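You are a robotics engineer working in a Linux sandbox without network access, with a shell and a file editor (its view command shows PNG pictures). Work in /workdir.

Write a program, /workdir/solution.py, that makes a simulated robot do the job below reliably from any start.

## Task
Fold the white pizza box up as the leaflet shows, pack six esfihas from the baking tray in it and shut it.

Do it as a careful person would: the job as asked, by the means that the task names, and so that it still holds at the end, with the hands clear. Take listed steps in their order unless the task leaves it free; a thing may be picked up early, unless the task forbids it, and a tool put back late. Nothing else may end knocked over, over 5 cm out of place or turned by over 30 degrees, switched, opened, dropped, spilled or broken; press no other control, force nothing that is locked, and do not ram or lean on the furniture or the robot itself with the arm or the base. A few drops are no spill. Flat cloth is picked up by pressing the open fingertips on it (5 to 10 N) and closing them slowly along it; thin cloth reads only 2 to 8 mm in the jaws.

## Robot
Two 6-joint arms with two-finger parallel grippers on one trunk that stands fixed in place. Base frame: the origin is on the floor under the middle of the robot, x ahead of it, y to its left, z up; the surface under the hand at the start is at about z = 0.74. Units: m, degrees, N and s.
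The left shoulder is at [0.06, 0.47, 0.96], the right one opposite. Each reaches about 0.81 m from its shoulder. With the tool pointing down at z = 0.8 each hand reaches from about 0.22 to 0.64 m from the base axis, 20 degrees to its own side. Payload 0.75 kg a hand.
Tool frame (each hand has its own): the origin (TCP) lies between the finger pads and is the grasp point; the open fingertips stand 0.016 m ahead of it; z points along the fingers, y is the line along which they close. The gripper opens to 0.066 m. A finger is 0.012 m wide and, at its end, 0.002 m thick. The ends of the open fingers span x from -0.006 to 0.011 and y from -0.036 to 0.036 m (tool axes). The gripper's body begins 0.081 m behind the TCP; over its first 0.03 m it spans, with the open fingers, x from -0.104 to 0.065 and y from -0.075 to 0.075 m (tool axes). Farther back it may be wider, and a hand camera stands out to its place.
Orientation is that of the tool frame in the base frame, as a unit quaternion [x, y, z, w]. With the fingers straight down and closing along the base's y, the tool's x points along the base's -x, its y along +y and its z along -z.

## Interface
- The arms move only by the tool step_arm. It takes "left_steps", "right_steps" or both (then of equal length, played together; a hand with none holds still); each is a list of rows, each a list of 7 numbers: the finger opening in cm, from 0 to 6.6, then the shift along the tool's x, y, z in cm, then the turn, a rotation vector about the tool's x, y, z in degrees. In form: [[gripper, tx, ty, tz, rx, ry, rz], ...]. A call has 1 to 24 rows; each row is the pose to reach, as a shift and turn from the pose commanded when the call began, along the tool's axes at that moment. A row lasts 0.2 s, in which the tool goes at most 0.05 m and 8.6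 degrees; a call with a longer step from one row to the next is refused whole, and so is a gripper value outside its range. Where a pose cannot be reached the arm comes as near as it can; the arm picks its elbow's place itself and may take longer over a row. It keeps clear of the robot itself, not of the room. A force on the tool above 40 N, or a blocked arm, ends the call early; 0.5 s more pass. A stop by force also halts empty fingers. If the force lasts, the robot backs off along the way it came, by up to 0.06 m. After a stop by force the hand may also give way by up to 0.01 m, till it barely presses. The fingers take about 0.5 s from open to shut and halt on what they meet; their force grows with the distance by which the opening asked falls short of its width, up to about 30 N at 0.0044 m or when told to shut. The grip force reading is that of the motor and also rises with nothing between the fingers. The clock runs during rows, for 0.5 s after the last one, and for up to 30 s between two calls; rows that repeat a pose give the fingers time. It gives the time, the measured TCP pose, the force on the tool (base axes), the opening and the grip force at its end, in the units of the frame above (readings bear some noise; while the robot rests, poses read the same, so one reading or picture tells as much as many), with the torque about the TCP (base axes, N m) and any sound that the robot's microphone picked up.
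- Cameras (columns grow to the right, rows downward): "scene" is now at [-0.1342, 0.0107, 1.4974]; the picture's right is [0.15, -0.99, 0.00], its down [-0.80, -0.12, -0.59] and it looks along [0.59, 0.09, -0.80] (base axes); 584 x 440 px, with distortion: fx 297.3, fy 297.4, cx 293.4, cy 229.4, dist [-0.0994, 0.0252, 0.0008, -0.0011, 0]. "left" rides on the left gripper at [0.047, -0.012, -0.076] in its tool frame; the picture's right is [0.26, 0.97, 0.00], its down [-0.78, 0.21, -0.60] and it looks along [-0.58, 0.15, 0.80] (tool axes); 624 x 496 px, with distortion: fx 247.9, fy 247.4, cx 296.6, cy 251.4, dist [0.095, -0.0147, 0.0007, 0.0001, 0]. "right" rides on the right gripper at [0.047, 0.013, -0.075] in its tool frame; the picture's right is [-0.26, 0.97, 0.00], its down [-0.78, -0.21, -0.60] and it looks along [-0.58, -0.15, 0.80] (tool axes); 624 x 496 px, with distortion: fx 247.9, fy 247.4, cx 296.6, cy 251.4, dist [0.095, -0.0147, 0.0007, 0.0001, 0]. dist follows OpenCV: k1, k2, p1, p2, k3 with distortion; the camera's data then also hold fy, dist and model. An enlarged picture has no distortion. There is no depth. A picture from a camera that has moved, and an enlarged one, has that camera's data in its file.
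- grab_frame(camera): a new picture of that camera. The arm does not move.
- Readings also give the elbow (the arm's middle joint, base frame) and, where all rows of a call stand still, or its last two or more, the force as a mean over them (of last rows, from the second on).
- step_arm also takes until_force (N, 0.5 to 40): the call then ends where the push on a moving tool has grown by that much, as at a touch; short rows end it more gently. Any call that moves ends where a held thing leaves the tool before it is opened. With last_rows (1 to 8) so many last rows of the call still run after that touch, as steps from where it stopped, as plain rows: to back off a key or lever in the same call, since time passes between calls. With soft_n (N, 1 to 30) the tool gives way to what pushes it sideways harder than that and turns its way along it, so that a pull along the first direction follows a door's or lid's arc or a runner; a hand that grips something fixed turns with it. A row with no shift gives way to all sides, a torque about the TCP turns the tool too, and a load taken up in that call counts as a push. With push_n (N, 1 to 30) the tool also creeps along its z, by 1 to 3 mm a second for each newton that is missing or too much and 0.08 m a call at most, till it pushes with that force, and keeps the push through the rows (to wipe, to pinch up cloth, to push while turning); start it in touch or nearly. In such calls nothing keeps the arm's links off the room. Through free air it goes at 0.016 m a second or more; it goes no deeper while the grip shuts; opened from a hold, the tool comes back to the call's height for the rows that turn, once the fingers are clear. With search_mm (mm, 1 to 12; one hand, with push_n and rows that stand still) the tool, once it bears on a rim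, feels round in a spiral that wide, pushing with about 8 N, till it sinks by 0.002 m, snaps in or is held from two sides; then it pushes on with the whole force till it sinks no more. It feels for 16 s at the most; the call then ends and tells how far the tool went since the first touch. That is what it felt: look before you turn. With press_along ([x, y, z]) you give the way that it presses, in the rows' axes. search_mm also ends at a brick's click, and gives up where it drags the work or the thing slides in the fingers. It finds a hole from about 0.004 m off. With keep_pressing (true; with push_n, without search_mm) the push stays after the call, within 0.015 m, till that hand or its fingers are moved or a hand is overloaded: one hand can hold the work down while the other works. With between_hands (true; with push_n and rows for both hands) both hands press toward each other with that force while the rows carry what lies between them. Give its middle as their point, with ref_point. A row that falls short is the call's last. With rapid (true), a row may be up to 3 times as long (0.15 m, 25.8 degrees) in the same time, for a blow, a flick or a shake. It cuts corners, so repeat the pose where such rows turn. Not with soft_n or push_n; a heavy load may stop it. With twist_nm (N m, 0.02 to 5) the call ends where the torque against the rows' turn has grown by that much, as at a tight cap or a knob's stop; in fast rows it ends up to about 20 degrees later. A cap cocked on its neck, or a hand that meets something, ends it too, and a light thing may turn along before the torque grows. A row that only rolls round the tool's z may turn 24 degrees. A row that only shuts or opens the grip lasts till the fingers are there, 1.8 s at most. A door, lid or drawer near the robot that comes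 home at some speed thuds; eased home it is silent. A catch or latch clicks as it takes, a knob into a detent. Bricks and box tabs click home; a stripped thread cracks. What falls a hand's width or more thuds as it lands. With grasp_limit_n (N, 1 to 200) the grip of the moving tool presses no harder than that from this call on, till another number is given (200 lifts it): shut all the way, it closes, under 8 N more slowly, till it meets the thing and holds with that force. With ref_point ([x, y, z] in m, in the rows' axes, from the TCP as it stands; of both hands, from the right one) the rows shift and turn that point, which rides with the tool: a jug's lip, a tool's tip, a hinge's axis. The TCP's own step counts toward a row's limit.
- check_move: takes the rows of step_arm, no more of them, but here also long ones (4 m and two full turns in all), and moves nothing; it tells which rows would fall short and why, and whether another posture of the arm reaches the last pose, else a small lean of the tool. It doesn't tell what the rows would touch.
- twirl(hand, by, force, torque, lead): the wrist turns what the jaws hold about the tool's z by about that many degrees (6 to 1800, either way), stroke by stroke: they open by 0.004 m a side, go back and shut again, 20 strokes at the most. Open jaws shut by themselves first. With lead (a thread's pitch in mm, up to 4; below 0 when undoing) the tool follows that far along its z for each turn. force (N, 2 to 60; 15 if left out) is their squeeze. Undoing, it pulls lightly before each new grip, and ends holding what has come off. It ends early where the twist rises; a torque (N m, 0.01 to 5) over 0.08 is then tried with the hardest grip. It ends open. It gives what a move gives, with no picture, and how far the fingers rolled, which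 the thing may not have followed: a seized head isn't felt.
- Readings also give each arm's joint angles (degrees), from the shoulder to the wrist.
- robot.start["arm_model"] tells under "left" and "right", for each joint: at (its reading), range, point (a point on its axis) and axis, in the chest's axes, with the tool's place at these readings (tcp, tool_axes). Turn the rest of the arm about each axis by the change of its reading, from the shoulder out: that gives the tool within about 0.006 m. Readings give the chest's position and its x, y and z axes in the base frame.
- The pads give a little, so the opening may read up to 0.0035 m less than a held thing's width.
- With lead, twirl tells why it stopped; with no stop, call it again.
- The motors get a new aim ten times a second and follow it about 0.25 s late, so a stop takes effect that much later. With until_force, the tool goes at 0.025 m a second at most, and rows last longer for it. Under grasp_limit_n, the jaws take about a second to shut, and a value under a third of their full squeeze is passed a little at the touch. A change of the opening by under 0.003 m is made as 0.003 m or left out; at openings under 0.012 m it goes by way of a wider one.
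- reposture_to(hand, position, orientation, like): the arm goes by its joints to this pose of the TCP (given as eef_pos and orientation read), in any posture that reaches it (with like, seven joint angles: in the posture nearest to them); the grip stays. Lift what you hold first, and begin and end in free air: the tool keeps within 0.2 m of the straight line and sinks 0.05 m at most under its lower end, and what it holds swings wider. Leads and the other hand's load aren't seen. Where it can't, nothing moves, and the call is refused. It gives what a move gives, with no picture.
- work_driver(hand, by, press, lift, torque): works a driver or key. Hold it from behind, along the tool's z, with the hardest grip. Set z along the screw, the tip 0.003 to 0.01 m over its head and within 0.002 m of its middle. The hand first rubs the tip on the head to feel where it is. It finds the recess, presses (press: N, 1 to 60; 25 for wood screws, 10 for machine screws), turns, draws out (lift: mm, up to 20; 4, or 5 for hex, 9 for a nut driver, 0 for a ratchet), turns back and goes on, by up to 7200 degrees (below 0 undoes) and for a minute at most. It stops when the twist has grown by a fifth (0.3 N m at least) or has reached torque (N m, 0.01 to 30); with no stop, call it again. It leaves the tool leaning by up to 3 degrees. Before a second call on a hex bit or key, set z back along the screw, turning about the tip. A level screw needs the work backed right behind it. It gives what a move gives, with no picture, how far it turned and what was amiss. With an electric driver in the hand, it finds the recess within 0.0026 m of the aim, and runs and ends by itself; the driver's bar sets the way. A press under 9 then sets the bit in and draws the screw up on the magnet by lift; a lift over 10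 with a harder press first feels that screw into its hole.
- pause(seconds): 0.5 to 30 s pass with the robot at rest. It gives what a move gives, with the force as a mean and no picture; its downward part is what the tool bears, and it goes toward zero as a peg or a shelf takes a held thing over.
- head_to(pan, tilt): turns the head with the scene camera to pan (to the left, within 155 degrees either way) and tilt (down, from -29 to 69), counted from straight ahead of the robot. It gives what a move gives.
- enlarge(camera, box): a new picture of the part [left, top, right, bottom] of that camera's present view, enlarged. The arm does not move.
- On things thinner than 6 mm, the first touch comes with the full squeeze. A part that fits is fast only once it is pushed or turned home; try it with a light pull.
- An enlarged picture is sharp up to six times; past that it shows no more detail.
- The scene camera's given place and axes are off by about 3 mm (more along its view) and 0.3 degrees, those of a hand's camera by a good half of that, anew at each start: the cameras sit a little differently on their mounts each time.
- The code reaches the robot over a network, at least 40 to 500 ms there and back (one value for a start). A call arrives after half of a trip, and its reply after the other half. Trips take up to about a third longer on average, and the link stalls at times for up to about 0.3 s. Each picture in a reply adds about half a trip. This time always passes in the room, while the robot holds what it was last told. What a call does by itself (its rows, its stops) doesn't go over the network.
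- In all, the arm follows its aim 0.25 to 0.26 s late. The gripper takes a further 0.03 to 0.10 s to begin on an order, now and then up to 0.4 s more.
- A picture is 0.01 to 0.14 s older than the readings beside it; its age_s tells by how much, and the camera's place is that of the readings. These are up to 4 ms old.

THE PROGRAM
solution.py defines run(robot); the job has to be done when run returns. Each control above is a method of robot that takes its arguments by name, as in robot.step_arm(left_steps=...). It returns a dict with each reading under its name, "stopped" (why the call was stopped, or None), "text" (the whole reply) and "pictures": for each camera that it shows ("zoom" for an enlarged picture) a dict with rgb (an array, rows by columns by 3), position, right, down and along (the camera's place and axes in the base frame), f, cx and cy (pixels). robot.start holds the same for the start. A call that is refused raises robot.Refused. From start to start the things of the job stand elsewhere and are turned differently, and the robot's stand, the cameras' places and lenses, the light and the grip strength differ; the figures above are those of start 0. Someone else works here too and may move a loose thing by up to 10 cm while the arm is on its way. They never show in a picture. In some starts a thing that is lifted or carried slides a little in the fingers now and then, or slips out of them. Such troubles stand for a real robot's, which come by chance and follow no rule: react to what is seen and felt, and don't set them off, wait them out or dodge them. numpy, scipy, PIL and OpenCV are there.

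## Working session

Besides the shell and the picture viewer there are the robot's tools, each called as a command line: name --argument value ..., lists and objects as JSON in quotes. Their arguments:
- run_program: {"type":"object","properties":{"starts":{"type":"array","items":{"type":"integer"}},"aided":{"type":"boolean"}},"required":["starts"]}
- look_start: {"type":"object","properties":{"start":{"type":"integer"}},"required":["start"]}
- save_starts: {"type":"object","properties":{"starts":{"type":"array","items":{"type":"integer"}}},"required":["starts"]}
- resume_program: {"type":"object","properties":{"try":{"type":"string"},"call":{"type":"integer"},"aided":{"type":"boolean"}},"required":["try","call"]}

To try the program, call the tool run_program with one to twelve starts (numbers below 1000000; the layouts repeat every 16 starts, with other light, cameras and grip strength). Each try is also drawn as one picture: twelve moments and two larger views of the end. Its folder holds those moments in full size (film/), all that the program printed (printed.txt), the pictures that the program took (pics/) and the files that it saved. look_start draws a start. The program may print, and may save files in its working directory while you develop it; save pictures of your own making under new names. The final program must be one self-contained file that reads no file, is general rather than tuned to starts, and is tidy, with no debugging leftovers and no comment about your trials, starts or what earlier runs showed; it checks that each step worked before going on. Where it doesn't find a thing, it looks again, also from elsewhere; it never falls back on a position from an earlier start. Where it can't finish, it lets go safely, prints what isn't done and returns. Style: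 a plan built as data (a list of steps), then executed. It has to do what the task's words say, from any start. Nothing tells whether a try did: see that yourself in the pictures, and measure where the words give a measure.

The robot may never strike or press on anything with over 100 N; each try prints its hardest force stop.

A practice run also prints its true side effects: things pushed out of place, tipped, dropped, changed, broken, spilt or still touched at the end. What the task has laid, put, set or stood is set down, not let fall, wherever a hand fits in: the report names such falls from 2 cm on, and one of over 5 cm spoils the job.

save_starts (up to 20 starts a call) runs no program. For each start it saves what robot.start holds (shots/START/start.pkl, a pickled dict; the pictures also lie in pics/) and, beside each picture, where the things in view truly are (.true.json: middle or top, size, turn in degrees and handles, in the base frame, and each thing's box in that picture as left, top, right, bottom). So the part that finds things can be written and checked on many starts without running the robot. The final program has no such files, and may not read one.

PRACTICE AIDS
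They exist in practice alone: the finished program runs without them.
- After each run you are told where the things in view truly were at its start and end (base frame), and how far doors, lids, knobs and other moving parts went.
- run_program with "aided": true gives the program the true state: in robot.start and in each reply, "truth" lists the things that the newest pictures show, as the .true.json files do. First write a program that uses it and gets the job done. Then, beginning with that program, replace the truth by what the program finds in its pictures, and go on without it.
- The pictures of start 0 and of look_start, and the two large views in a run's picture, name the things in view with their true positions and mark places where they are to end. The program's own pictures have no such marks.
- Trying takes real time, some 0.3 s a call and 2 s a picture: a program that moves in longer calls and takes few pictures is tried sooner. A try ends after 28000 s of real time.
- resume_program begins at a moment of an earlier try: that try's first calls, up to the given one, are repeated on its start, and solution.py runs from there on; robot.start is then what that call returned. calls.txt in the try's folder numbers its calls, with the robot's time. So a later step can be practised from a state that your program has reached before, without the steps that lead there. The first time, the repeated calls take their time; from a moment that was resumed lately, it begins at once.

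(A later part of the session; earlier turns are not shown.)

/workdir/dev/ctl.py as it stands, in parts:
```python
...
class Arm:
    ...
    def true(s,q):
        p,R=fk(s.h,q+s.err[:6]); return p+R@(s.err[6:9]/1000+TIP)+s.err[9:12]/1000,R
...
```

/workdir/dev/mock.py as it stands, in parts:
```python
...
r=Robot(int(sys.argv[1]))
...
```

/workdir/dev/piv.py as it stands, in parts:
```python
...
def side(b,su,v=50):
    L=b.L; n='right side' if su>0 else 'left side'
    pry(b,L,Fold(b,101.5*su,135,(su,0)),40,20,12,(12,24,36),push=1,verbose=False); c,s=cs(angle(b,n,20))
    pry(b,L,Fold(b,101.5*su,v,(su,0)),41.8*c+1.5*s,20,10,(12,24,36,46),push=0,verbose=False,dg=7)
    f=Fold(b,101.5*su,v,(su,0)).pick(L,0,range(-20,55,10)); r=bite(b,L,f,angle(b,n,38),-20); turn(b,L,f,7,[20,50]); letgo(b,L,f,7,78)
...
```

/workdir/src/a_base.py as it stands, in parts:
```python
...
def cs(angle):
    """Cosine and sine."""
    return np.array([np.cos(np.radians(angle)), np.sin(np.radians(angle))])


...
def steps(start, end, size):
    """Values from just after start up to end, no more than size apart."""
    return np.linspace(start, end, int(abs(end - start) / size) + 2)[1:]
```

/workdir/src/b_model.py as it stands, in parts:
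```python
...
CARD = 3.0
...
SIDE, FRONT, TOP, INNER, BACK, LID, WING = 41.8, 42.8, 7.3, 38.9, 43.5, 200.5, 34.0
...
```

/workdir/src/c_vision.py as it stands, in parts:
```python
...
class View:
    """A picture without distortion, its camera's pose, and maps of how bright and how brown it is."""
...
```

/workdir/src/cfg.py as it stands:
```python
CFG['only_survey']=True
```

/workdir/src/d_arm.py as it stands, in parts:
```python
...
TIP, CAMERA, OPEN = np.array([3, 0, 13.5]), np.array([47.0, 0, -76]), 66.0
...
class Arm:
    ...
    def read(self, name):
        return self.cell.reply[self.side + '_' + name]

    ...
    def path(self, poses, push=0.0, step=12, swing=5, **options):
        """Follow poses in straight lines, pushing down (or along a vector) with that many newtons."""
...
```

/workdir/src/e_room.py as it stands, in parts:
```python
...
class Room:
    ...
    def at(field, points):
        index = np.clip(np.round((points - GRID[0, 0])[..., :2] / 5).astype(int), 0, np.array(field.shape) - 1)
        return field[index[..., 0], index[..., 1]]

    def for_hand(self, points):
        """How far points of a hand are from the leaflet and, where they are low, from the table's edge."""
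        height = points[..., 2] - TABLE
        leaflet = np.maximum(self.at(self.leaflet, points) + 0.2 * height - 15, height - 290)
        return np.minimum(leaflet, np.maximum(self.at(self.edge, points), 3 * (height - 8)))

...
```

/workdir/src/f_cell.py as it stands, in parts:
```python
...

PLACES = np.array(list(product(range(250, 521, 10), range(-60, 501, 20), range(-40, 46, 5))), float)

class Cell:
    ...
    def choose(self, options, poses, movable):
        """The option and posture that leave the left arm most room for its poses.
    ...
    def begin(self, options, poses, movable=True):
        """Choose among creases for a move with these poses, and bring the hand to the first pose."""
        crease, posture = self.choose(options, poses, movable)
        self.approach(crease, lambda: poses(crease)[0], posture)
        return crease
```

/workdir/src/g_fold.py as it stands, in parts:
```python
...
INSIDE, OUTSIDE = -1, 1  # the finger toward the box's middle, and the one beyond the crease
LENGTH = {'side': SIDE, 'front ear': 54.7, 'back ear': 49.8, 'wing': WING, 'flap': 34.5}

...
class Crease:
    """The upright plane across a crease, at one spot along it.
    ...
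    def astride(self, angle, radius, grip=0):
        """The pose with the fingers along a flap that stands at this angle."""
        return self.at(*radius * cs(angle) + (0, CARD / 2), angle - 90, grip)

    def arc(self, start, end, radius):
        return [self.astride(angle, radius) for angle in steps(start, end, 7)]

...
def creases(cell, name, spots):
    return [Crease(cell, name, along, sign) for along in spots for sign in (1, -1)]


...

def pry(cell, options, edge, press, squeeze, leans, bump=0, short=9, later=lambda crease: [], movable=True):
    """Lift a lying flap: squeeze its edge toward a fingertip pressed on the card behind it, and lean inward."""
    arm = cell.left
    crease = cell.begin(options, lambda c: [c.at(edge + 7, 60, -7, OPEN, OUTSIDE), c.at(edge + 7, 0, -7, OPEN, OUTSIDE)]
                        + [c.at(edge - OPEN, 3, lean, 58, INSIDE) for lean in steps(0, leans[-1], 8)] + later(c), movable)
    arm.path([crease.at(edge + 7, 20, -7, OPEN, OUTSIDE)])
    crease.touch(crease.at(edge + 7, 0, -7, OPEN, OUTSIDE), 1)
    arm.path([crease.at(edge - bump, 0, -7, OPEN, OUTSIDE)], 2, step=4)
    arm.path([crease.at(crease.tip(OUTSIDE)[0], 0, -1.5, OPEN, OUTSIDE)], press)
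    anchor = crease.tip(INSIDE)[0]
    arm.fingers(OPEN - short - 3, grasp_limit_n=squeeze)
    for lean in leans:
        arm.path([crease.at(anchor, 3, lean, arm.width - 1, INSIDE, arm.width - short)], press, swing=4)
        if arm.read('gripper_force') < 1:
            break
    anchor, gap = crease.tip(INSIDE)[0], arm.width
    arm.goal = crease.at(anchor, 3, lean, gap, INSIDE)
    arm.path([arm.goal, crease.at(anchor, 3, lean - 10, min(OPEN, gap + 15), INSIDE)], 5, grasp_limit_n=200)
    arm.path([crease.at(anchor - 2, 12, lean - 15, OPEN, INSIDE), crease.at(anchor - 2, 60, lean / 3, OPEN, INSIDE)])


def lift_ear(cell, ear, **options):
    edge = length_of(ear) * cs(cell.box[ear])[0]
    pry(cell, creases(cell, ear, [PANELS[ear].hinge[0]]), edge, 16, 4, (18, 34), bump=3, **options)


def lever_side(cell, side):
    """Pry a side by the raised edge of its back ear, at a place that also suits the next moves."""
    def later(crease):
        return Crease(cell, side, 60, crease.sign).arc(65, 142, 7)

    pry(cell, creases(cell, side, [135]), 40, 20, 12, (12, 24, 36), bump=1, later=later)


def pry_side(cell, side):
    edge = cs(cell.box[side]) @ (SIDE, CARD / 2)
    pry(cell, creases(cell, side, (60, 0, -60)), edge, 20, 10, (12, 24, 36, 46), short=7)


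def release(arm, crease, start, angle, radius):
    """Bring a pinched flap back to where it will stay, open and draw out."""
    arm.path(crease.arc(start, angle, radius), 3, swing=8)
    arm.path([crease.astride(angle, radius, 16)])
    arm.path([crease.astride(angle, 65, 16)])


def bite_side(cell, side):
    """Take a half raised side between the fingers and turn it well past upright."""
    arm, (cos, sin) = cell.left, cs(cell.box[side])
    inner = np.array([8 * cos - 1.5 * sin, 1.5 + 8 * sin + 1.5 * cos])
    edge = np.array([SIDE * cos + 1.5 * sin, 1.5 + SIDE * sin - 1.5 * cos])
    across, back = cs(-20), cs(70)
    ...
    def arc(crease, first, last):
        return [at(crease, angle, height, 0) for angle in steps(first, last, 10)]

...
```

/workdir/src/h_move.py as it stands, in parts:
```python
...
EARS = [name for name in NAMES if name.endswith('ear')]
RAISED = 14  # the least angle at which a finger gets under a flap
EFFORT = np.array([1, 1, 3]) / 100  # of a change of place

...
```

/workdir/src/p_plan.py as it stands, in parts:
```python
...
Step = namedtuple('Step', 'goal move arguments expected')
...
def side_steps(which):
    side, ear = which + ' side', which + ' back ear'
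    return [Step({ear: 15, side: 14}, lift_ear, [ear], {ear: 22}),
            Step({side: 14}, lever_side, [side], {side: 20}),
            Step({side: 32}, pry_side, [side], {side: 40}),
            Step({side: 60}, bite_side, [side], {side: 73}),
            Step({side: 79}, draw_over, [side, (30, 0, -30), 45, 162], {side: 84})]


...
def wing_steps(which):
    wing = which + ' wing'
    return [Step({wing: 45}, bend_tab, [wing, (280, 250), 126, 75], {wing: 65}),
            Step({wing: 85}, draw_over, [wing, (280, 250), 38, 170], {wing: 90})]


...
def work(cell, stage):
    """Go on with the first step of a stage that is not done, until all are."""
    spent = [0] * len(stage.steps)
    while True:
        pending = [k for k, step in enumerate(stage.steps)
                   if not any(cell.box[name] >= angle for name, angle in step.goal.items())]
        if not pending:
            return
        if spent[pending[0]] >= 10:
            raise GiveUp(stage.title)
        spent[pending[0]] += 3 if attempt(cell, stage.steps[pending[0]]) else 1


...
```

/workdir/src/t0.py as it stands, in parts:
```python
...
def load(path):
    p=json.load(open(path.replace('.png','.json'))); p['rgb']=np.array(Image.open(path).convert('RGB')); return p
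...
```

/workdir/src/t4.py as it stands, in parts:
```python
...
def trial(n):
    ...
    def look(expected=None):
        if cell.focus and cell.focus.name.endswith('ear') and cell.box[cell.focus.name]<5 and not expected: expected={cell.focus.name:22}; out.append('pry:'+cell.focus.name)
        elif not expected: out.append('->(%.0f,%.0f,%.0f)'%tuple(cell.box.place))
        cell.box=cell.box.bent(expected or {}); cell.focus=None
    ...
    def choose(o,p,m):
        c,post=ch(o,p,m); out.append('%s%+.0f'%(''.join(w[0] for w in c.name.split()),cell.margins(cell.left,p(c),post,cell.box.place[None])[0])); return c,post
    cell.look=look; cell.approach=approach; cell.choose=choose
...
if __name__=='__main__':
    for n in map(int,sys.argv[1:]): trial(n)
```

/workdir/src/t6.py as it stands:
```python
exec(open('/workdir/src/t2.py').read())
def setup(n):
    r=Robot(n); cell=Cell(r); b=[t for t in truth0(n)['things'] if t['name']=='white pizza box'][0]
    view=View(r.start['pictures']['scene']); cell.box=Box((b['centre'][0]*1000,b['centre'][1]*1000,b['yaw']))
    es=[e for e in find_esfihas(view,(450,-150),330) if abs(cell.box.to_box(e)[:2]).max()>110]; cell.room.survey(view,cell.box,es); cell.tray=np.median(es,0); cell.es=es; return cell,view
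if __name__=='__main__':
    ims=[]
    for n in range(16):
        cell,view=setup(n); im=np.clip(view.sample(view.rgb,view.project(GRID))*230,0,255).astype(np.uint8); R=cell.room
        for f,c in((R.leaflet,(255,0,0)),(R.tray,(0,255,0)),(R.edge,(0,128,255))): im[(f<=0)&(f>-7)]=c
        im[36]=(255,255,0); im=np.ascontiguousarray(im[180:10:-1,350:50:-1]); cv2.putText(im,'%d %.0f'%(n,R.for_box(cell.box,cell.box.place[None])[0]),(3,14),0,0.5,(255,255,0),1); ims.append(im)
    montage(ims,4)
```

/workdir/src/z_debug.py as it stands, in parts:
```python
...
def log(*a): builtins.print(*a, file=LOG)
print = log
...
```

run_program --starts '[0,1,2,3,4,5,6,7]' --aided true

```text
start 0: the program ran to its end; ended at 11 s after 6 calls; force stops 0; side effects: none; picture: runs/082_start0/film.png
truly, at the start (base frame, m): white pizza box middle [0.394, 0.101, 0.741], turned 17.0 degrees; esfiha middle [0.389, -0.18, 0.753], turned -81.0 degrees; white pizza box inside top [0.394, 0.102, 0.743], turned 17.0 degrees; esfiha middle [0.47, -0.167, 0.753], turned 19.0 degrees; esfiha middle [0.401, -0.261, 0.753], turned -31.0 degrees; esfiha middle [0.563, -0.236, 0.753], turned 169.0 degrees; esfiha middle [0.551, -0.155, 0.753], turned 119.0 degrees; esfiha middle [0.482, -0.248, 0.753], turned 69.0 degrees; white pizza box left side middle [0.276, 0.065, 0.741], turned to 0.0 degrees (shut 90.0, open 0.0); white pizza box front wall middle [0.431, -0.022, 0.741], turned to -0.0 degrees (shut 90.0, open 0.0); white pizza box left front ear middle [0.314, -0.059, 0.741], turned to 0.0 degrees (shut 90.0, open 0.0); baking tray middle [0.476, -0.208, 0.744], turned -81.0 degrees; white pizza box wall top middle [0.438, -0.046, 0.741], turned to 0.0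 degrees (shut 90.0, open 0.0); white pizza box inner wall middle [0.445, -0.069, 0.741], turned to 0.0 degrees (shut 90.0, open 0.0); white pizza box back wall middle [0.357, 0.224, 0.741], turned to -0.0 degrees (shut 90.0, open 0.0); white pizza box right side middle [0.512, 0.136, 0.741], turned to 0.0 degrees (shut 90.0, open 0.0)
truly, at the end (base frame, m): white pizza box middle [0.394, 0.101, 0.741], turned 17.0 degrees; esfiha middle [0.389, -0.18, 0.753], turned -81.0 degrees; white pizza box inside top [0.394, 0.102, 0.743], turned 17.0 degrees; esfiha middle [0.47, -0.167, 0.753], turned 19.0 degrees; esfiha middle [0.401, -0.261, 0.753], turned -31.0 degrees; esfiha middle [0.482, -0.248, 0.753], turned 69.0 degrees; white pizza box lid flap middle [0.287, 0.455, 0.741], turned to 0.0 degrees (shut 90.0, open 0.0); white pizza box right lid wing middle [0.43, 0.377, 0.741], turned to 0.0 degrees (shut 90.0, open 0.0); white pizza box lid middle [0.322, 0.341, 0.741], turned to 0.0 degrees (shut 90.0, open 0.0)
truly, parts that move: white pizza box left side turns from 90 (shut) to 0 (open) degrees: 0 at the start, 0 to 0 on the way, 0 at the end; white pizza box front wall turns from 90 (shut) to 0 (open) degrees: -0 at the start, -0 to -0 on the way, -0 at the end; white pizza box left front ear turns from 90 (shut) to 0 (open) degrees: 0 at the start, 0 to 0 on the way, 0 at the end; white pizza box wall top turns from 90 (shut) to 0 (open) degrees: 0 at the start, 0 to 0 on the way, 0 at the end; white pizza box inner wall turns from 90 (shut) to 0 (open) degrees: 0 at the start, 0 to 0 on the way, 0 at the end; white pizza box back wall turns from 90 (shut) to 0 (open) degrees: -0 at the start, -0 to -0 on the way, -0 at the end; white pizza box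 right side turns from 90 (shut) to 0 (open) degrees: 0 at the start, 0 to 0 on the way, 0 at the end; white pizza box lid flap turns from 90 (shut) to 0 (open) degrees: 0 at the start, 0 to 0 on the way, 0 at the end
done calls 4 real 7

start 1: the program ran to its end; ended at 10 s after 6 calls; force stops 0; side effects: none; picture: runs/082_start1/film.png
truly, at the start (base frame, m): white pizza box middle [0.351, 0.308, 0.741], turned -6.0 degrees; esfiha middle [0.427, -0.12, 0.753], turned 131.0 degrees; white pizza box inside top [0.351, 0.31, 0.743], turned -6.0 degrees; esfiha middle [0.467, -0.049, 0.753], turned 81.0 degrees; esfiha middle [0.324, 0.031, 0.753], turned -119.0 degrees; esfiha middle [0.356, -0.08, 0.753], turned 31.0 degrees; esfiha middle [0.284, -0.04, 0.753], turned -69.0 degrees; esfiha middle [0.396, -0.009, 0.753], turned -19.0 degrees; white pizza box right side middle [0.474, 0.296, 0.741], turned to 0.0 degrees (shut 90.0, open 0.0); white pizza box right front ear middle [0.46, 0.166, 0.741], turned to 0.0 degrees (shut 90.0, open 0.0); white pizza box front wall middle [0.338, 0.181, 0.741], turned to -0.0 degrees (shut 90.0, open 0.0); white pizza box wall top middle [0.336, 0.156, 0.741], turned to 0.0 degrees (shut 90.0, open 0.0); white pizza box right back ear middle [0.486, 0.423, 0.741], turned to 0.0 degrees (shut 90.0, open 0.0); leaflet middle [0.682, 0.249, 0.873], turned -84.0 degrees; white pizza box inner wall middle [0.333, 0.132, 0.741], turned to 0.0 degrees (shut 90.0, open 0.0); white pizza box back wall middle [0.364, 0.436, 0.741], turned to -0.0 degrees (shut 90.0, open 0.0)
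truly, at the end (base frame, m): white pizza box middle [0.351, 0.308, 0.741], turned -6.0 degrees; white pizza box inside top [0.351, 0.31, 0.743], turned -6.0 degrees; white pizza box lid middle [0.376, 0.558, 0.741], turned to 0.0 degrees (shut 90.0, open 0.0); white pizza box back wall middle [0.364, 0.436, 0.741], turned to -0.0 degrees (shut 90.0, open 0.0); white pizza box lid flap middle [0.388, 0.676, 0.741], turned to 0.0 degrees (shut 90.0, open 0.0); white pizza box right lid wing middle [0.49, 0.55, 0.741], turned to 0.0 degrees (shut 90.0, open 0.0); white pizza box right back ear middle [0.486, 0.423, 0.741], turned to 0.0 degrees (shut 90.0, open 0.0)
truly, parts that move: white pizza box right side turns from 90 (shut) to 0 (open) degrees: 0 at the start, 0 to 0 on the way, 0 at the end; white pizza box right front ear turns from 90 (shut) to 0 (open) degrees: 0 at the start, 0 to 0 on the way, 0 at the end; white pizza box front wall turns from 90 (shut) to 0 (open) degrees: -0 at the start, -0 to -0 on the way, -0 at the end; white pizza box wall top turns from 90 (shut) to 0 (open) degrees: 0 at the start, 0 to 0 on the way, 0 at the end; white pizza box right back ear turns from 90 (shut) to 0 (open) degrees: 0 at the start, 0 to 0 on the way, 0 at the end; white pizza box inner wall turns from 90 (shut) to 0 (open) degrees: 0 at the start, 0 to 0 on the way, 0 at the end; white pizza box back wall turns from 90 (shut) to 0 (open) degrees: -0 at the start, -0 to -0 on the way, -0 at the end; white pizza box lid turns from 90 (shut) to 0 (open) degrees: 0 at the start, 0 to 0 on the way, 0 at the end
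done calls 4 real 6

start 2: the program ran to its end; ended at 11 s after 6 calls; force stops 0; side effects: none; picture: runs/082_start2/film.png
truly, at the start (base frame, m): white pizza box middle [0.306, 0.135, 0.741], turned -6.0 degrees; esfiha middle [0.418, -0.207, 0.753], turned -166.0 degrees; white pizza box inside top [0.306, 0.136, 0.743], turned -6.0 degrees; esfiha middle [0.33, -0.131, 0.753], turned -16.0 degrees; esfiha middle [0.5, -0.201, 0.753], turned 94.0 degrees; esfiha middle [0.336, -0.213, 0.753], turned -66.0 degrees; esfiha middle [0.494, -0.119, 0.753], turned 144.0 degrees; esfiha middle [0.412, -0.125, 0.753], turned -116.0 degrees; white pizza box front wall middle [0.291, 0.007, 0.741], turned to -0.0 degrees (shut 90.0, open 0.0); white pizza box right side middle [0.428, 0.121, 0.741], turned to 0.0 degrees (shut 90.0, open 0.0); white pizza box wall top middle [0.288, -0.017, 0.741], turned to 0.0 degrees (shut 90.0, open 0.0); white pizza box right front ear middle [0.413, -0.009, 0.741], turned to 0.0 degrees (shut 90.0, open 0.0); white pizza box inner wall middle [0.286, -0.042, 0.741], turned to 0.0 degrees (shut 90.0, open 0.0); white pizza box left side middle [0.183, 0.149, 0.741], turned to 0.0 degrees (shut 90.0, open 0.0); white pizza box back wall middle [0.32, 0.262, 0.741], turned to -0.0 degrees (shut 90.0, open 0.0); white pizza box right back ear middle [0.442, 0.248, 0.741], turned to 0.0 degrees (shut 90.0, open 0.0)
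truly, at the end (base frame, m): white pizza box middle [0.306, 0.135, 0.741], turned -6.0 degrees; esfiha middle [0.418, -0.207, 0.753], turned -166.0 degrees; white pizza box inside top [0.306, 0.136, 0.743], turned -6.0 degrees; esfiha middle [0.33, -0.131, 0.753], turned -16.0 degrees; esfiha middle [0.5, -0.201, 0.753], turned 94.0 degrees; esfiha middle [0.336, -0.213, 0.753], turned -66.0 degrees; esfiha middle [0.412, -0.125, 0.753], turned -116.0 degrees; white pizza box lid flap middle [0.348, 0.502, 0.741], turned to 0.0 degrees (shut 90.0, open 0.0); white pizza box lid middle [0.334, 0.384, 0.741], turned to 0.0 degrees (shut 90.0, open 0.0); white pizza box right lid wing middle [0.448, 0.374, 0.741], turned to 0.0 degrees (shut 90.0, open 0.0); white pizza box left lid wing middle [0.221, 0.4, 0.741], turned to 0.0 degrees (shut 90.0, open 0.0)
truly, parts that move: white pizza box front wall turns from 90 (shut) to 0 (open) degrees: -0 at the start, -0 to -0 on the way, -0 at the end; white pizza box right side turns from 90 (shut) to 0 (open) degrees: 0 at the start, 0 to 0 on the way, 0 at the end; white pizza box wall top turns from 90 (shut) to 0 (open) degrees: 0 at the start, 0 to 0 on the way, 0 at the end; white pizza box right front ear turns from 90 (shut) to 0 (open) degrees: 0 at the start, 0 to 0 on the way, 0 at the end; white pizza box inner wall turns from 90 (shut) to 0 (open) degrees: 0 at the start, 0 to 0 on the way, 0 at the end; white pizza box left side turns from 90 (shut) to 0 (open) degrees: 0 at the start, 0 to 0 on the way, 0 at the end; white pizza box back wall turns from 90 (shut) to 0 (open) degrees: -0 at the start, -0 to -0 on the way, -0 at the end; white pizza box right back ear turns from 90 (shut) to 0 (open) degrees: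 0 at the start, 0 to 0 on the way, 0 at the end
done calls 4 real 7

start 3: the program ran to its end; ended at 11 s after 6 calls; force stops 0; side effects: none; picture: runs/082_start3/film.png
truly, at the start (base frame, m): white pizza box middle [0.367, 0.194, 0.741], turned 2.0 degrees; esfiha middle [0.345, -0.242, 0.753], turned -33.0 degrees; white pizza box inside top [0.367, 0.195, 0.743], turned 2.0 degrees; esfiha middle [0.335, -0.16, 0.753], turned -83.0 degrees; esfiha middle [0.426, -0.232, 0.753], turned 67.0 degrees; esfiha middle [0.498, -0.141, 0.753], turned 117.0 degrees; esfiha middle [0.508, -0.222, 0.753], turned 167.0 degrees; esfiha middle [0.416, -0.151, 0.753], turned 17.0 degrees; white pizza box front wall middle [0.371, 0.065, 0.741], turned to -0.0 degrees (shut 90.0, open 0.0); white pizza box wall top middle [0.372, 0.041, 0.741], turned to 0.0 degrees (shut 90.0, open 0.0); baking tray middle [0.421, -0.191, 0.744], turned -83.0 degrees; white pizza box inner wall middle [0.373, 0.016, 0.741], turned to 0.0 degrees (shut 90.0, open 0.0); white pizza box left front ear middle [0.248, 0.059, 0.741], turned to 0.0 degrees (shut 90.0, open 0.0); white pizza box right front ear middle [0.494, 0.067, 0.741], turned to 0.0 degrees (shut 90.0, open 0.0); white pizza box left side middle [0.244, 0.189, 0.741], turned to 0.0 degrees (shut 90.0, open 0.0); white pizza box right side middle [0.49, 0.198, 0.741], turned to 0.0 degrees (shut 90.0, open 0.0)
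truly, at the end (base frame, m): white pizza box middle [0.367, 0.194, 0.741], turned 2.0 degrees; esfiha middle [0.345, -0.242, 0.753], turned -33.0 degrees; white pizza box inside top [0.367, 0.195, 0.743], turned 2.0 degrees; esfiha middle [0.335, -0.16, 0.753], turned -83.0 degrees; esfiha middle [0.426, -0.232, 0.753], turned 67.0 degrees; esfiha middle [0.498, -0.141, 0.753], turned 117.0 degrees; esfiha middle [0.508, -0.222, 0.753], turned 167.0 degrees; esfiha middle [0.416, -0.151, 0.753], turned 17.0 degrees; white pizza box lid flap middle [0.355, 0.563, 0.741], turned to 0.0 degrees (shut 90.0, open 0.0); white pizza box lid middle [0.359, 0.445, 0.741], turned to 0.0 degrees (shut 90.0, open 0.0); white pizza box right lid wing middle [0.472, 0.451, 0.741], turned to 0.0 degrees (shut 90.0, open 0.0); white pizza box left lid wing middle [0.245, 0.444, 0.741], turned to 0.0 degrees (shut 90.0, open 0.0); white pizza box back wall middle [0.363, 0.322, 0.741], turned to -0.0 degrees (shut 90.0, open 0.0)
truly, parts that move: white pizza box front wall turns from 90 (shut) to 0 (open) degrees: -0 at the start, -0 to -0 on the way, -0 at the end; white pizza box wall top turns from 90 (shut) to 0 (open) degrees: 0 at the start, 0 to 0 on the way, 0 at the end; white pizza box inner wall turns from 90 (shut) to 0 (open) degrees: 0 at the start, 0 to 0 on the way, 0 at the end; white pizza box left front ear turns from 90 (shut) to 0 (open) degrees: 0 at the start, 0 to 0 on the way, 0 at the end; white pizza box right front ear turns from 90 (shut) to 0 (open) degrees: 0 at the start, 0 to 0 on the way, 0 at the end; white pizza box left side turns from 90 (shut) to 0 (open) degrees: 0 at the start, 0 to 0 on the way, 0 at the end; white pizza box right side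 turns from 90 (shut) to 0 (open) degrees: 0 at the start, 0 to 0 on the way, 0 at the end; white pizza box lid flap turns from 90 (shut) to 0 (open) degrees: 0 at the start, 0 to 0 on the way, 0 at the end
done calls 4 real 5

start 4: the program ran to its end; ended at 11 s after 6 calls; force stops 0; side effects: none; picture: runs/082_start4/film.png
truly, at the start (base frame, m): white pizza box middle [0.323, 0.258, 0.741], turned 1.0 degrees; esfiha middle [0.312, -0.054, 0.753], turned -141.0 degrees; white pizza box inside top [0.323, 0.26, 0.743], turned 1.0 degrees; esfiha middle [0.281, -0.215, 0.753], turned 59.0 degrees; esfiha middle [0.361, -0.231, 0.753], turned 9.0 degrees; esfiha middle [0.393, -0.07, 0.753], turned 169.0 degrees; esfiha middle [0.377, -0.15, 0.753], turned -91.0 degrees; esfiha middle [0.297, -0.134, 0.753], turned -41.0 degrees; baking tray middle [0.337, -0.142, 0.744], turned 169.0 degrees; white pizza box front wall middle [0.325, 0.13, 0.741], turned to -0.0 degrees (shut 90.0, open 0.0); white pizza box wall top middle [0.325, 0.105, 0.741], turned to 0.0 degrees (shut 90.0, open 0.0); white pizza box inner wall middle [0.325, 0.08, 0.741], turned to 0.0 degrees (shut 90.0, open 0.0); white pizza box right front ear middle [0.448, 0.129, 0.741], turned to 0.0 degrees (shut 90.0, open 0.0); white pizza box left side middle [0.2, 0.256, 0.741], turned to 0.0 degrees (shut 90.0, open 0.0); white pizza box right side middle [0.446, 0.26, 0.741], turned to 0.0 degrees (shut 90.0, open 0.0); white pizza box back wall middle [0.321, 0.386, 0.741], turned to -0.0 degrees (shut 90.0, open 0.0)
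truly, at the end (base frame, m): white pizza box middle [0.323, 0.258, 0.741], turned 1.0 degrees; esfiha middle [0.312, -0.054, 0.753], turned -141.0 degrees; white pizza box inside top [0.323, 0.26, 0.743], turned 1.0 degrees; esfiha middle [0.393, -0.07, 0.753], turned 169.0 degrees; esfiha middle [0.377, -0.15, 0.753], turned -91.0 degrees; esfiha middle [0.297, -0.134, 0.753], turned -41.0 degrees; white pizza box lid middle [0.319, 0.509, 0.741], turned to 0.0 degrees (shut 90.0, open 0.0); white pizza box right lid wing middle [0.433, 0.514, 0.741], turned to 0.0 degrees (shut 90.0, open 0.0); white pizza box lid flap middle [0.317, 0.628, 0.741], turned to 0.0 degrees (shut 90.0, open 0.0); white pizza box left lid wing middle [0.205, 0.51, 0.741], turned to 0.0 degrees (shut 90.0, open 0.0); white pizza box back wall middle [0.321, 0.386, 0.741], turned to -0.0 degrees (shut 90.0, open 0.0); white pizza box right back ear middle [0.444, 0.387, 0.741], turned to 0.0 degrees (shut 90.0, open 0.0); white pizza box left back ear middle [0.198, 0.384, 0.741], turned to 0.0 degrees (shut 90.0, open 0.0)
truly, parts that move: white pizza box front wall turns from 90 (shut) to 0 (open) degrees: -0 at the start, -0 to -0 on the way, -0 at the end; white pizza box wall top turns from 90 (shut) to 0 (open) degrees: 0 at the start, 0 to 0 on the way, 0 at the end; white pizza box inner wall turns from 90 (shut) to 0 (open) degrees: 0 at the start, 0 to 0 on the way, 0 at the end; white pizza box right front ear turns from 90 (shut) to 0 (open) degrees: 0 at the start, 0 to 0 on the way, 0 at the end; white pizza box left side turns from 90 (shut) to 0 (open) degrees: 0 at the start, 0 to 0 on the way, 0 at the end; white pizza box right side turns from 90 (shut) to 0 (open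) degrees: 0 at the start, 0 to 0 on the way, 0 at the end; white pizza box back wall turns from 90 (shut) to 0 (open) degrees: -0 at the start, -0 to -0 on the way, -0 at the end; white pizza box lid turns from 90 (shut) to 0 (open) degrees: 0 at the start, 0 to 0 on the way, 0 at the end
done calls 4 real 7

start 5: the program ran to its end; ended at 10 s after 6 calls; force stops 0; side effects: none; picture: runs/082_start5/film.png
truly, at the start (base frame, m): white pizza box middle [0.481, 0.239, 0.741], turned -4.0 degrees; esfiha middle [0.495, -0.109, 0.753], turned -127.0 degrees; white pizza box inside top [0.481, 0.241, 0.743], turned -4.0 degrees; esfiha middle [0.576, -0.273, 0.753], turned 123.0 degrees; esfiha middle [0.511, -0.224, 0.753], turned 23.0 degrees; esfiha middle [0.446, -0.175, 0.753], turned -77.0 degrees; esfiha middle [0.56, -0.159, 0.753], turned -27.0 degrees; esfiha middle [0.626, -0.208, 0.753], turned 73.0 degrees; white pizza box left front ear middle [0.35, 0.117, 0.741], turned to 0.0 degrees (shut 90.0, open 0.0); baking tray middle [0.536, -0.191, 0.744], turned -127.0 degrees; white pizza box wall top middle [0.471, 0.086, 0.741], turned to 0.0 degrees (shut 90.0, open 0.0); white pizza box inner wall middle [0.469, 0.062, 0.741], turned to 0.0 degrees (shut 90.0, open 0.0); white pizza box front wall middle [0.473, 0.111, 0.741], turned to -0.0 degrees (shut 90.0, open 0.0); white pizza box left side middle [0.358, 0.247, 0.741], turned to 0.0 degrees (shut 90.0, open 0.0); white pizza box right front ear middle [0.595, 0.101, 0.741], turned to 0.0 degrees (shut 90.0, open 0.0); white pizza box left back ear middle [0.366, 0.374, 0.741], turned to 0.0 degrees (shut 90.0, open 0.0)
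truly, at the end (base frame, m): white pizza box middle [0.481, 0.239, 0.741], turned -4.0 degrees; white pizza box inside top [0.481, 0.241, 0.743], turned -4.0 degrees; esfiha middle [0.511, -0.224, 0.753], turned 23.0 degrees; esfiha middle [0.446, -0.175, 0.753], turned -77.0 degrees; esfiha middle [0.626, -0.208, 0.753], turned 73.0 degrees; white pizza box left lid wing middle [0.383, 0.5, 0.741], turned to 0.0 degrees (shut 90.0, open 0.0); white pizza box lid middle [0.497, 0.49, 0.741], turned to 0.0 degrees (shut 90.0, open 0.0); white pizza box lid flap middle [0.504, 0.608, 0.741], turned to 0.0 degrees (shut 90.0, open 0.0); white pizza box left back ear middle [0.366, 0.374, 0.741], turned to 0.0 degrees (shut 90.0, open 0.0); white pizza box back wall middle [0.489, 0.367, 0.741], turned to -0.0 degrees (shut 90.0, open 0.0)
truly, parts that move: white pizza box left front ear turns from 90 (shut) to 0 (open) degrees: 0 at the start, 0 to 0 on the way, 0 at the end; white pizza box wall top turns from 90 (shut) to 0 (open) degrees: 0 at the start, 0 to 0 on the way, 0 at the end; white pizza box inner wall turns from 90 (shut) to 0 (open) degrees: 0 at the start, 0 to 0 on the way, 0 at the end; white pizza box front wall turns from 90 (shut) to 0 (open) degrees: -0 at the start, -0 to -0 on the way, -0 at the end; white pizza box left side turns from 90 (shut) to 0 (open) degrees: 0 at the start, 0 to 0 on the way, 0 at the end; white pizza box right front ear turns from 90 (shut) to 0 (open) degrees: 0 at the start, 0 to 0 on the way, 0 at the end; white pizza box left back ear turns from 90 (shut) to 0 (open) degrees: 0 at the start, 0 to 0 on the way, 0 at the end; white pizza box left lid wing turns from 90 (shut) to 0 (open) degrees: 0 at the start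, 0 to 0 on the way, 0 at the end
done calls 4 real 6

start 6: the program ran to its end; ended at 11 s after 6 calls; force stops 0; side effects: none; picture: runs/082_start6/film.png
truly, at the start (base frame, m): white pizza box middle [0.413, 0.142, 0.741], turned 1.0 degrees; esfiha middle [0.474, -0.345, 0.753], turned 1.0 degrees; white pizza box inside top [0.412, 0.144, 0.743], turned 1.0 degrees; esfiha middle [0.397, -0.318, 0.753], turned 51.0 degrees; esfiha middle [0.502, -0.268, 0.753], turned -99.0 degrees; esfiha middle [0.452, -0.163, 0.753], turned -149.0 degrees; esfiha middle [0.424, -0.24, 0.753], turned -49.0 degrees; esfiha middle [0.529, -0.19, 0.753], turned 161.0 degrees; white pizza box front wall middle [0.415, 0.014, 0.741], turned to -0.0 degrees (shut 90.0, open 0.0); white pizza box left front ear middle [0.292, 0.01, 0.741], turned to 0.0 degrees (shut 90.0, open 0.0); white pizza box wall top middle [0.416, -0.011, 0.741], turned to 0.0 degrees (shut 90.0, open 0.0); white pizza box inner wall middle [0.416, -0.035, 0.741], turned to 0.0 degrees (shut 90.0, open 0.0); white pizza box left side middle [0.289, 0.14, 0.741], turned to 0.0 degrees (shut 90.0, open 0.0); white pizza box right front ear middle [0.538, 0.014, 0.741], turned to 0.0 degrees (shut 90.0, open 0.0); white pizza box right side middle [0.536, 0.145, 0.741], turned to 0.0 degrees (shut 90.0, open 0.0); baking tray middle [0.463, -0.254, 0.744], turned 161.0 degrees
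truly, at the end (base frame, m): white pizza box middle [0.413, 0.142, 0.741], turned 1.0 degrees; white pizza box inside top [0.412, 0.144, 0.743], turned 1.0 degrees; esfiha middle [0.502, -0.268, 0.753], turned -99.0 degrees; esfiha middle [0.452, -0.163, 0.753], turned -149.0 degrees; esfiha middle [0.424, -0.24, 0.753], turned -49.0 degrees; esfiha middle [0.529, -0.19, 0.753], turned 161.0 degrees; white pizza box lid flap middle [0.405, 0.512, 0.741], turned to 0.0 degrees (shut 90.0, open 0.0); white pizza box lid middle [0.408, 0.393, 0.741], turned to 0.0 degrees (shut 90.0, open 0.0); white pizza box left lid wing middle [0.294, 0.394, 0.741], turned to 0.0 degrees (shut 90.0, open 0.0)
truly, parts that move: white pizza box front wall turns from 90 (shut) to 0 (open) degrees: -0 at the start, -0 to -0 on the way, -0 at the end; white pizza box left front ear turns from 90 (shut) to 0 (open) degrees: 0 at the start, 0 to 0 on the way, 0 at the end; white pizza box wall top turns from 90 (shut) to 0 (open) degrees: 0 at the start, 0 to 0 on the way, 0 at the end; white pizza box inner wall turns from 90 (shut) to 0 (open) degrees: 0 at the start, 0 to 0 on the way, 0 at the end; white pizza box left side turns from 90 (shut) to 0 (open) degrees: 0 at the start, 0 to 0 on the way, 0 at the end; white pizza box right front ear turns from 90 (shut) to 0 (open) degrees: 0 at the start, 0 to 0 on the way, 0 at the end; white pizza box right side turns from 90 (shut) to 0 (open) degrees: 0 at the start, 0 to 0 on the way, 0 at the end; white pizza box lid flap turns from 90 (shut) to 0 (open) degrees: 0 at the start, 0 to 0 on the way, 0 at the end
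done calls 4 real 6

start 7: the program ran to its end; ended at 9 s after 6 calls; force stops 0; side effects: none; picture: runs/082_start7/film.png
truly, at the start (base frame, m): white pizza box middle [0.38, 0.38, 0.741], turned -2.0 degrees; esfiha middle [0.404, -0.109, 0.753], turned 115.0 degrees; white pizza box inside top [0.38, 0.382, 0.743], turned -2.0 degrees; esfiha middle [0.452, -0.042, 0.753], turned -145.0 degrees; esfiha middle [0.29, -0.128, 0.753], turned -35.0 degrees; esfiha middle [0.385, 0.005, 0.753], turned 165.0 degrees; esfiha middle [0.337, -0.062, 0.753], turned 65.0 degrees; esfiha middle [0.357, -0.176, 0.753], turned 15.0 degrees; white pizza box right side middle [0.503, 0.375, 0.741], turned to 0.0 degrees (shut 90.0, open 0.0); white pizza box front wall middle [0.374, 0.252, 0.741], turned to -0.0 degrees (shut 90.0, open 0.0); baking tray middle [0.371, -0.085, 0.744], turned -35.0 degrees; white pizza box right front ear middle [0.497, 0.245, 0.741], turned to 0.0 degrees (shut 90.0, open 0.0); white pizza box wall top middle [0.373, 0.227, 0.741], turned to 0.0 degrees (shut 90.0, open 0.0); white pizza box inner wall middle [0.372, 0.203, 0.741], turned to 0.0 degrees (shut 90.0, open 0.0); white pizza box back wall middle [0.385, 0.508, 0.741], turned to -0.0 degrees (shut 90.0, open 0.0); white pizza box left side middle [0.256, 0.385, 0.741], turned to 0.0 degrees (shut 90.0, open 0.0)
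truly, at the end (base frame, m): white pizza box middle [0.38, 0.38, 0.741], turned -2.0 degrees; white pizza box inside top [0.38, 0.382, 0.743], turned -2.0 degrees; white pizza box back wall middle [0.385, 0.508, 0.741], turned to -0.0 degrees (shut 90.0, open 0.0); white pizza box lid middle [0.39, 0.631, 0.741], turned to 0.0 degrees (shut 90.0, open 0.0); white pizza box left back ear middle [0.262, 0.513, 0.741], turned to 0.0 degrees (shut 90.0, open 0.0); white pizza box left lid wing middle [0.276, 0.639, 0.741], turned to 0.0 degrees (shut 90.0, open 0.0); white pizza box right back ear middle [0.508, 0.503, 0.741], turned to 0.0 degrees (shut 90.0, open 0.0); white pizza box right lid wing middle [0.504, 0.629, 0.741], turned to 0.0 degrees (shut 90.0, open 0.0); white pizza box lid flap middle [0.395, 0.75, 0.741], turned to 0.0 degrees (shut 90.0, open 0.0); white pizza box right side middle [0.503, 0.375, 0.741], turned to 0.0 degrees (shut 90.0, open 0.0)
truly, parts that move: white pizza box right side turns from 90 (shut) to 0 (open) degrees: 0 at the start, 0 to 0 on the way, 0 at the end; white pizza box front wall turns from 90 (shut) to 0 (open) degrees: -0 at the start, -0 to -0 on the way, -0 at the end; white pizza box right front ear turns from 90 (shut) to 0 (open) degrees: 0 at the start, 0 to 0 on the way, 0 at the end; white pizza box wall top turns from 90 (shut) to 0 (open) degrees: 0 at the start, 0 to 0 on the way, 0 at the end; white pizza box inner wall turns from 90 (shut) to 0 (open) degrees: 0 at the start, 0 to 0 on the way, 0 at the end; white pizza box back wall turns from 90 (shut) to 0 (open) degrees: -0 at the start, -0 to -0 on the way, -0 at the end; white pizza box left side turns from 90 (shut) to 0 (open) degrees: 0 at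 the start, 0 to 0 on the way, 0 at the end; white pizza box lid turns from 90 (shut) to 0 (open) degrees: 0 at the start, 0 to 0 on the way, 0 at the end
done calls 4 real 5
```

```bash
cd /workdir/src
mkdir -p ../over; for n in 0 1 2 3 4 5 6 7; do cp ../runs/082_start$n/overview*.pkl ../over/$n.pkl; done
python - <<'EOF'
for f in ('t6.py','t4.py'):
    s=open(f).read(); s=s.replace("View(r.start['pictures']['scene'])","View(pickle.load(open('/workdir/over/%d.pkl'%n,'rb')))").replace("for n in range(16):","for n in map(int,sys.argv[1:]):"); open(f,'w').write(s)
EOF
python t6.py 0 1 2 3 4 5 6 7
```

```text
(no output)
```

View /tmp/a.png

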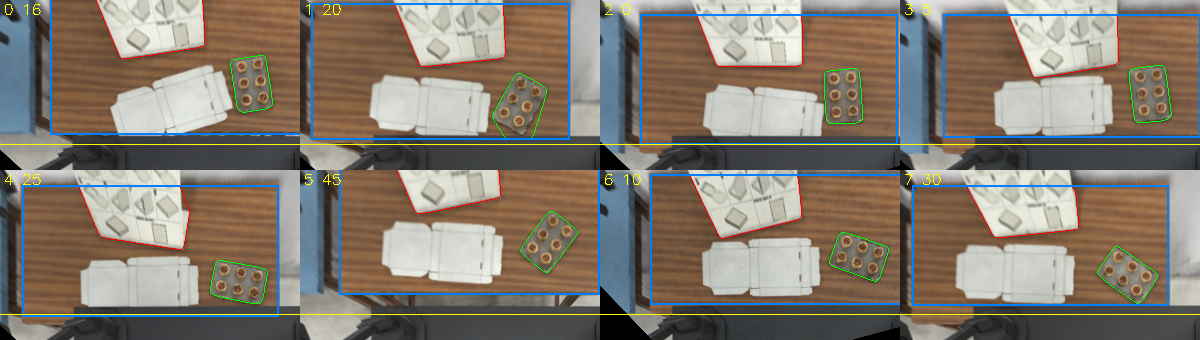

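```bash
cd /workdir/src; python - <<'EOF'
import json,glob
for n in (1,3,4):
    for f in glob.glob('/workdir/shots/%d/pics/*.true.json'%n):
        t=[t for t in json.load(open(f))['things'] if 'leaflet' in t['name']]
        if t: print(n,t[0]); break
s=open('g_fold.py').read()
a=s.index("def pry(");b=s.index("def release")
old=s[a:b]
new='''def pry_poses(crease, edge, top):
    return ([crease.at(edge + 7, z, -7, OPEN, OUTSIDE) for z in (60, 0)]
            + [crease.at(edge - OPEN, 3, lean, 58, INSIDE) for lean in steps(0, top, 8)])


def pry(cell, options, edge, press, squeeze, leans, bump=0, short=9, movable=True):
    """Lift a lying flap: squeeze its edge toward a fingertip pressed on the card behind it, and lean inward."""
    arm = cell.left
    crease = cell.begin(options, lambda c: pry_poses(c, edge, leans[-1]), movable)
'''+old[old.index("    arm.path([crease.at(edge + 7, 20"):old.index("def lever_side")]+'''def lever_side(cell, side):
    """Start a side's crease: raise one of its ears, then pry by that ear's edge."""
    ears = {-138: side.replace('side', 'front ear'), 135: side.replace('side', 'back ear')}
    spots = sorted(ears, key=lambda v: -cell.box[ears[v]])
    first = max(cell.box['near side'], cell.box['far side']) < 60

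    def poses(crease):
        # Until one side stands the box is hard to move, so the place must also suit the next moves.
        later = Crease(cell, side, crease.spot[1] / 2, crease.sign)
        return pry_poses(crease, 40, 36) + first * ([later.astride(70, 70, 40)] + later.arc(65, 140, 7))

    crease = cell.choose(creases(cell, side, spots), poses, True)[0]
    ear = ears[crease.spot[1]]
    if cell.box[ear] <= RAISED:
        lift_ear(cell, ear)
    else:
        pry(cell, [crease], 40, 20, 12, (12, 24, 36), bump=1, movable=False)


def pry_side(cell, side):
    edge = cs(cell.box[side]) @ (SIDE, CARD / 2)
    pry(cell, creases(cell, side, SPOTS), edge, 20, 10, (12, 24, 36, 46), short=7)


'''
s=s[:a]+new+s[b:]
s=s.replace("creases(cell, side, (60, 0, -60))","creases(cell, side, SPOTS)")
s=s.replace("LENGTH = {","RAISED = 14  # the least angle at which a finger gets a hold on a flap\nSPOTS = 0, 35, -35, 70, -70  # along a side\nLENGTH = {")
open('g_fold.py','w').write(s)
s=open('h_move.py').read().replace("RAISED = 14  # the least angle at which a finger gets under a flap\n","")
open('h_move.py','w').write(s)
s=open('p_plan.py').read()
s=s.replace('''    side, ear = which + ' side', which + ' back ear'
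    return [Step({ear: 15, side: 14}, lift_ear, [ear], {ear: 22}),
            Step({side: 14}, lever_side, [side], {side: 20}),''','''    side = which + ' side'
    return [Step({side: 14}, lever_side, [side], {side: 20}),''')
s=s.replace("(30, 0, -30), 45","(0, 45, -45), 45").replace("(280, 250)","(260, 225, 295)").replace("spent[pending[0]] >= 10","spent[pending[0]] >= 15")
open('p_plan.py','w').write(s)
s=open('e_room.py').read().replace("0.2 * height","0.6 * height"); open('e_room.py','w').write(s)
s=open('f_cell.py').read().replace("range(-60, 501, 20), range(-40, 46, 5)","range(-40, 641, 20), range(-50, 51, 5)"); open('f_cell.py','w').write(s)
s=open('t4.py').read()
s=s.replace("cell.box[cell.focus.name]<5 and not expected:","cell.box[cell.focus.name]<5 and cell.focus.name not in (expected or {}):")
s=s.replace("c,post=ch(o,p,m); out.append(","c,post=ch(o,p,m); len(o)==4 and o[0].name.endswith('side') or out.append(")
open('t4.py','w').write(s)
EOF
cat > t4.sh <<'EOF'
cd /workdir/src; a=("$@"); h=$(( (${#a[@]}+1)/2 )); OMP_NUM_THREADS=1 python t4.py "${a[@]:0:h}" > /tmp/o1 2>&1 & OMP_NUM_THREADS=1 python t4.py "${a[@]:h}" > /tmp/o2 2>&1; wait; cat /tmp/o1 /tmp/o2 | uniq -c | sed -E 's/( ->\([^)]*\))\1+/\1*/g' | cut -c5-480
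EOF
time bash t4.sh 0 1 2 3 4 5 6 7
```

```text
1 {'name': 'leaflet', 'centre': [0.682, 0.249, 0.873], 'size': [0.42, 0.193, 0.265], 'yaw': -84.0, 'tilt': 0, 'foot_top_z': [0.74, 1.005], 'box': [213, 45, 348, 147]}
  1 Traceback (most recent call last):
  1   File "/workdir/src/t4.py", line 25, in <module>
  1     for n in map(int,sys.argv[1:]): trial(n)
  1                                     ~~~~~^^^
  1   File "/workdir/src/t4.py", line 21, in trial
  1     for stage in PLAN: work(cell,stage); out.append('|')
  1                        ~~~~^^^^^^^^^^^^
  1   File "/workdir/src/p_plan.py", line 73, in work
  1     spent[pending[0]] += 3 if attempt(cell, stage.steps[pending[0]]) else 1
  1                               ~~~~~~~^^^^^^^^^^^^^^^^^^^^^^^^^^^^^^^
  1   File "/workdir/src/p_plan.py", line 52, in attempt
  1     step.move(cell, *step.arguments)
  1     ~~~~~~~~~^^^^^^^^^^^^^^^^^^^^^^^
  1   File "/workdir/src/g_fold.py", line 122, in lever_side
  1     crease = cell.choose(creases(cell, side, spots), poses, True)[0]
  1              ~~~~~~~~~~~^^^^^^^^^^^^^^^^^^^^^^^^^^^^^^^^^^^^^^^^^
  1   File "/workdir/src/t4.py", line 15, in choose
  1     c,post=ch(o,p,m); len(o)==4 and o[0].name.endswith('side') or out.append('%s%+.0f'%(''.join(w[0] for w in c.name.split()),cell.margins(cell.left,p(c),post,cell.box.place[None])[0])); return c,post
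  1            ~~^^^^^^^
  1   File "/workdir/src/f_cell.py", line 120, in choose
  1     paths = [(option, posture, poses(option)) for option in options for posture in (BENT, FLIPPED)]
  1                                ~~~~~^^^^^^^^
  1   File "/workdir/src/g_fold.py", line 120, in poses
  1     return pry_poses(crease, 40, 36) + first * ([later.astride(70, 70, 40)] + later.arc(65, 140, 7))
  1                                        ~~~~~~^~~~~~~~~~~~~~~~~~~~~~~~~~~~~~~~~~~~~~~~~~~~~~~~~~~~~~~
  1 TypeError: can't multiply sequence by non-int of type 'numpy.bool'
  1 Traceback (most recent call last):
  1   File "/workdir/src/t4.py", line 25, in <module>
  1     for n in map(int,sys.argv[1:]): trial(n)
  1                                     ~~~~~^^^
  1   File "/workdir/src/t4.py", line 21, in trial
  1     for stage in PLAN: work(cell,stage); out.append('|')
  1                        ~~~~^^^^^^^^^^^^
  1   File "/workdir/src/p_plan.py", line 73, in work
  1     spent[pending[0]] += 3 if attempt(cell, stage.steps[pending[0]]) else 1
  1                               ~~~~~~~^^^^^^^^^^^^^^^^^^^^^^^^^^^^^^^
  1   File "/workdir/src/p_plan.py", line 52, in attempt
  1     step.move(cell, *step.arguments)
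  1     ~~~~~~~~~^^^^^^^^^^^^^^^^^^^^^^^
  1   File "/workdir/src/g_fold.py", line 122, in lever_side
  1     crease = cell.choose(creases(cell, side, spots), poses, True)[0]
  1              ~~~~~~~~~~~^^^^^^^^^^^^^^^^^^^^^^^^^^^^^^^^^^^^^^^^^
  1   File "/workdir/src/t4.py", line 15, in choose
  1     c,post=ch(o,p,m); len(o)==4 and o[0].name.endswith('side') or out.append('%s%+.0f'%(''.join(w[0] for w in c.name.split()),cell.margins(cell.left,p(c),post,cell.box.place[None])[0])); return c,post
  1            ~~^^^^^^^
  1   File "/workdir/src/f_cell.py", line 120, in choose
  1     paths = [(option, posture, poses(option)) for option in options for posture in (BENT, FLIPPED)]
  1                                ~~~~~^^^^^^^^
  1   File "/workdir/src/g_fold.py", line 120, in poses
  1     return pry_poses(crease, 40, 36) + first * ([later.astride(70, 70, 40)] + later.arc(65, 140, 7))
  1                                        ~~~~~~^~~~~~~~~~~~~~~~~~~~~~~~~~~~~~~~~~~~~~~~~~~~~~~~~~~~~~~
  1 TypeError: can't multiply sequence by non-int of type 'numpy.bool'
real	0m0.893s
user	0m1.186s
sys	0m0.455s
```

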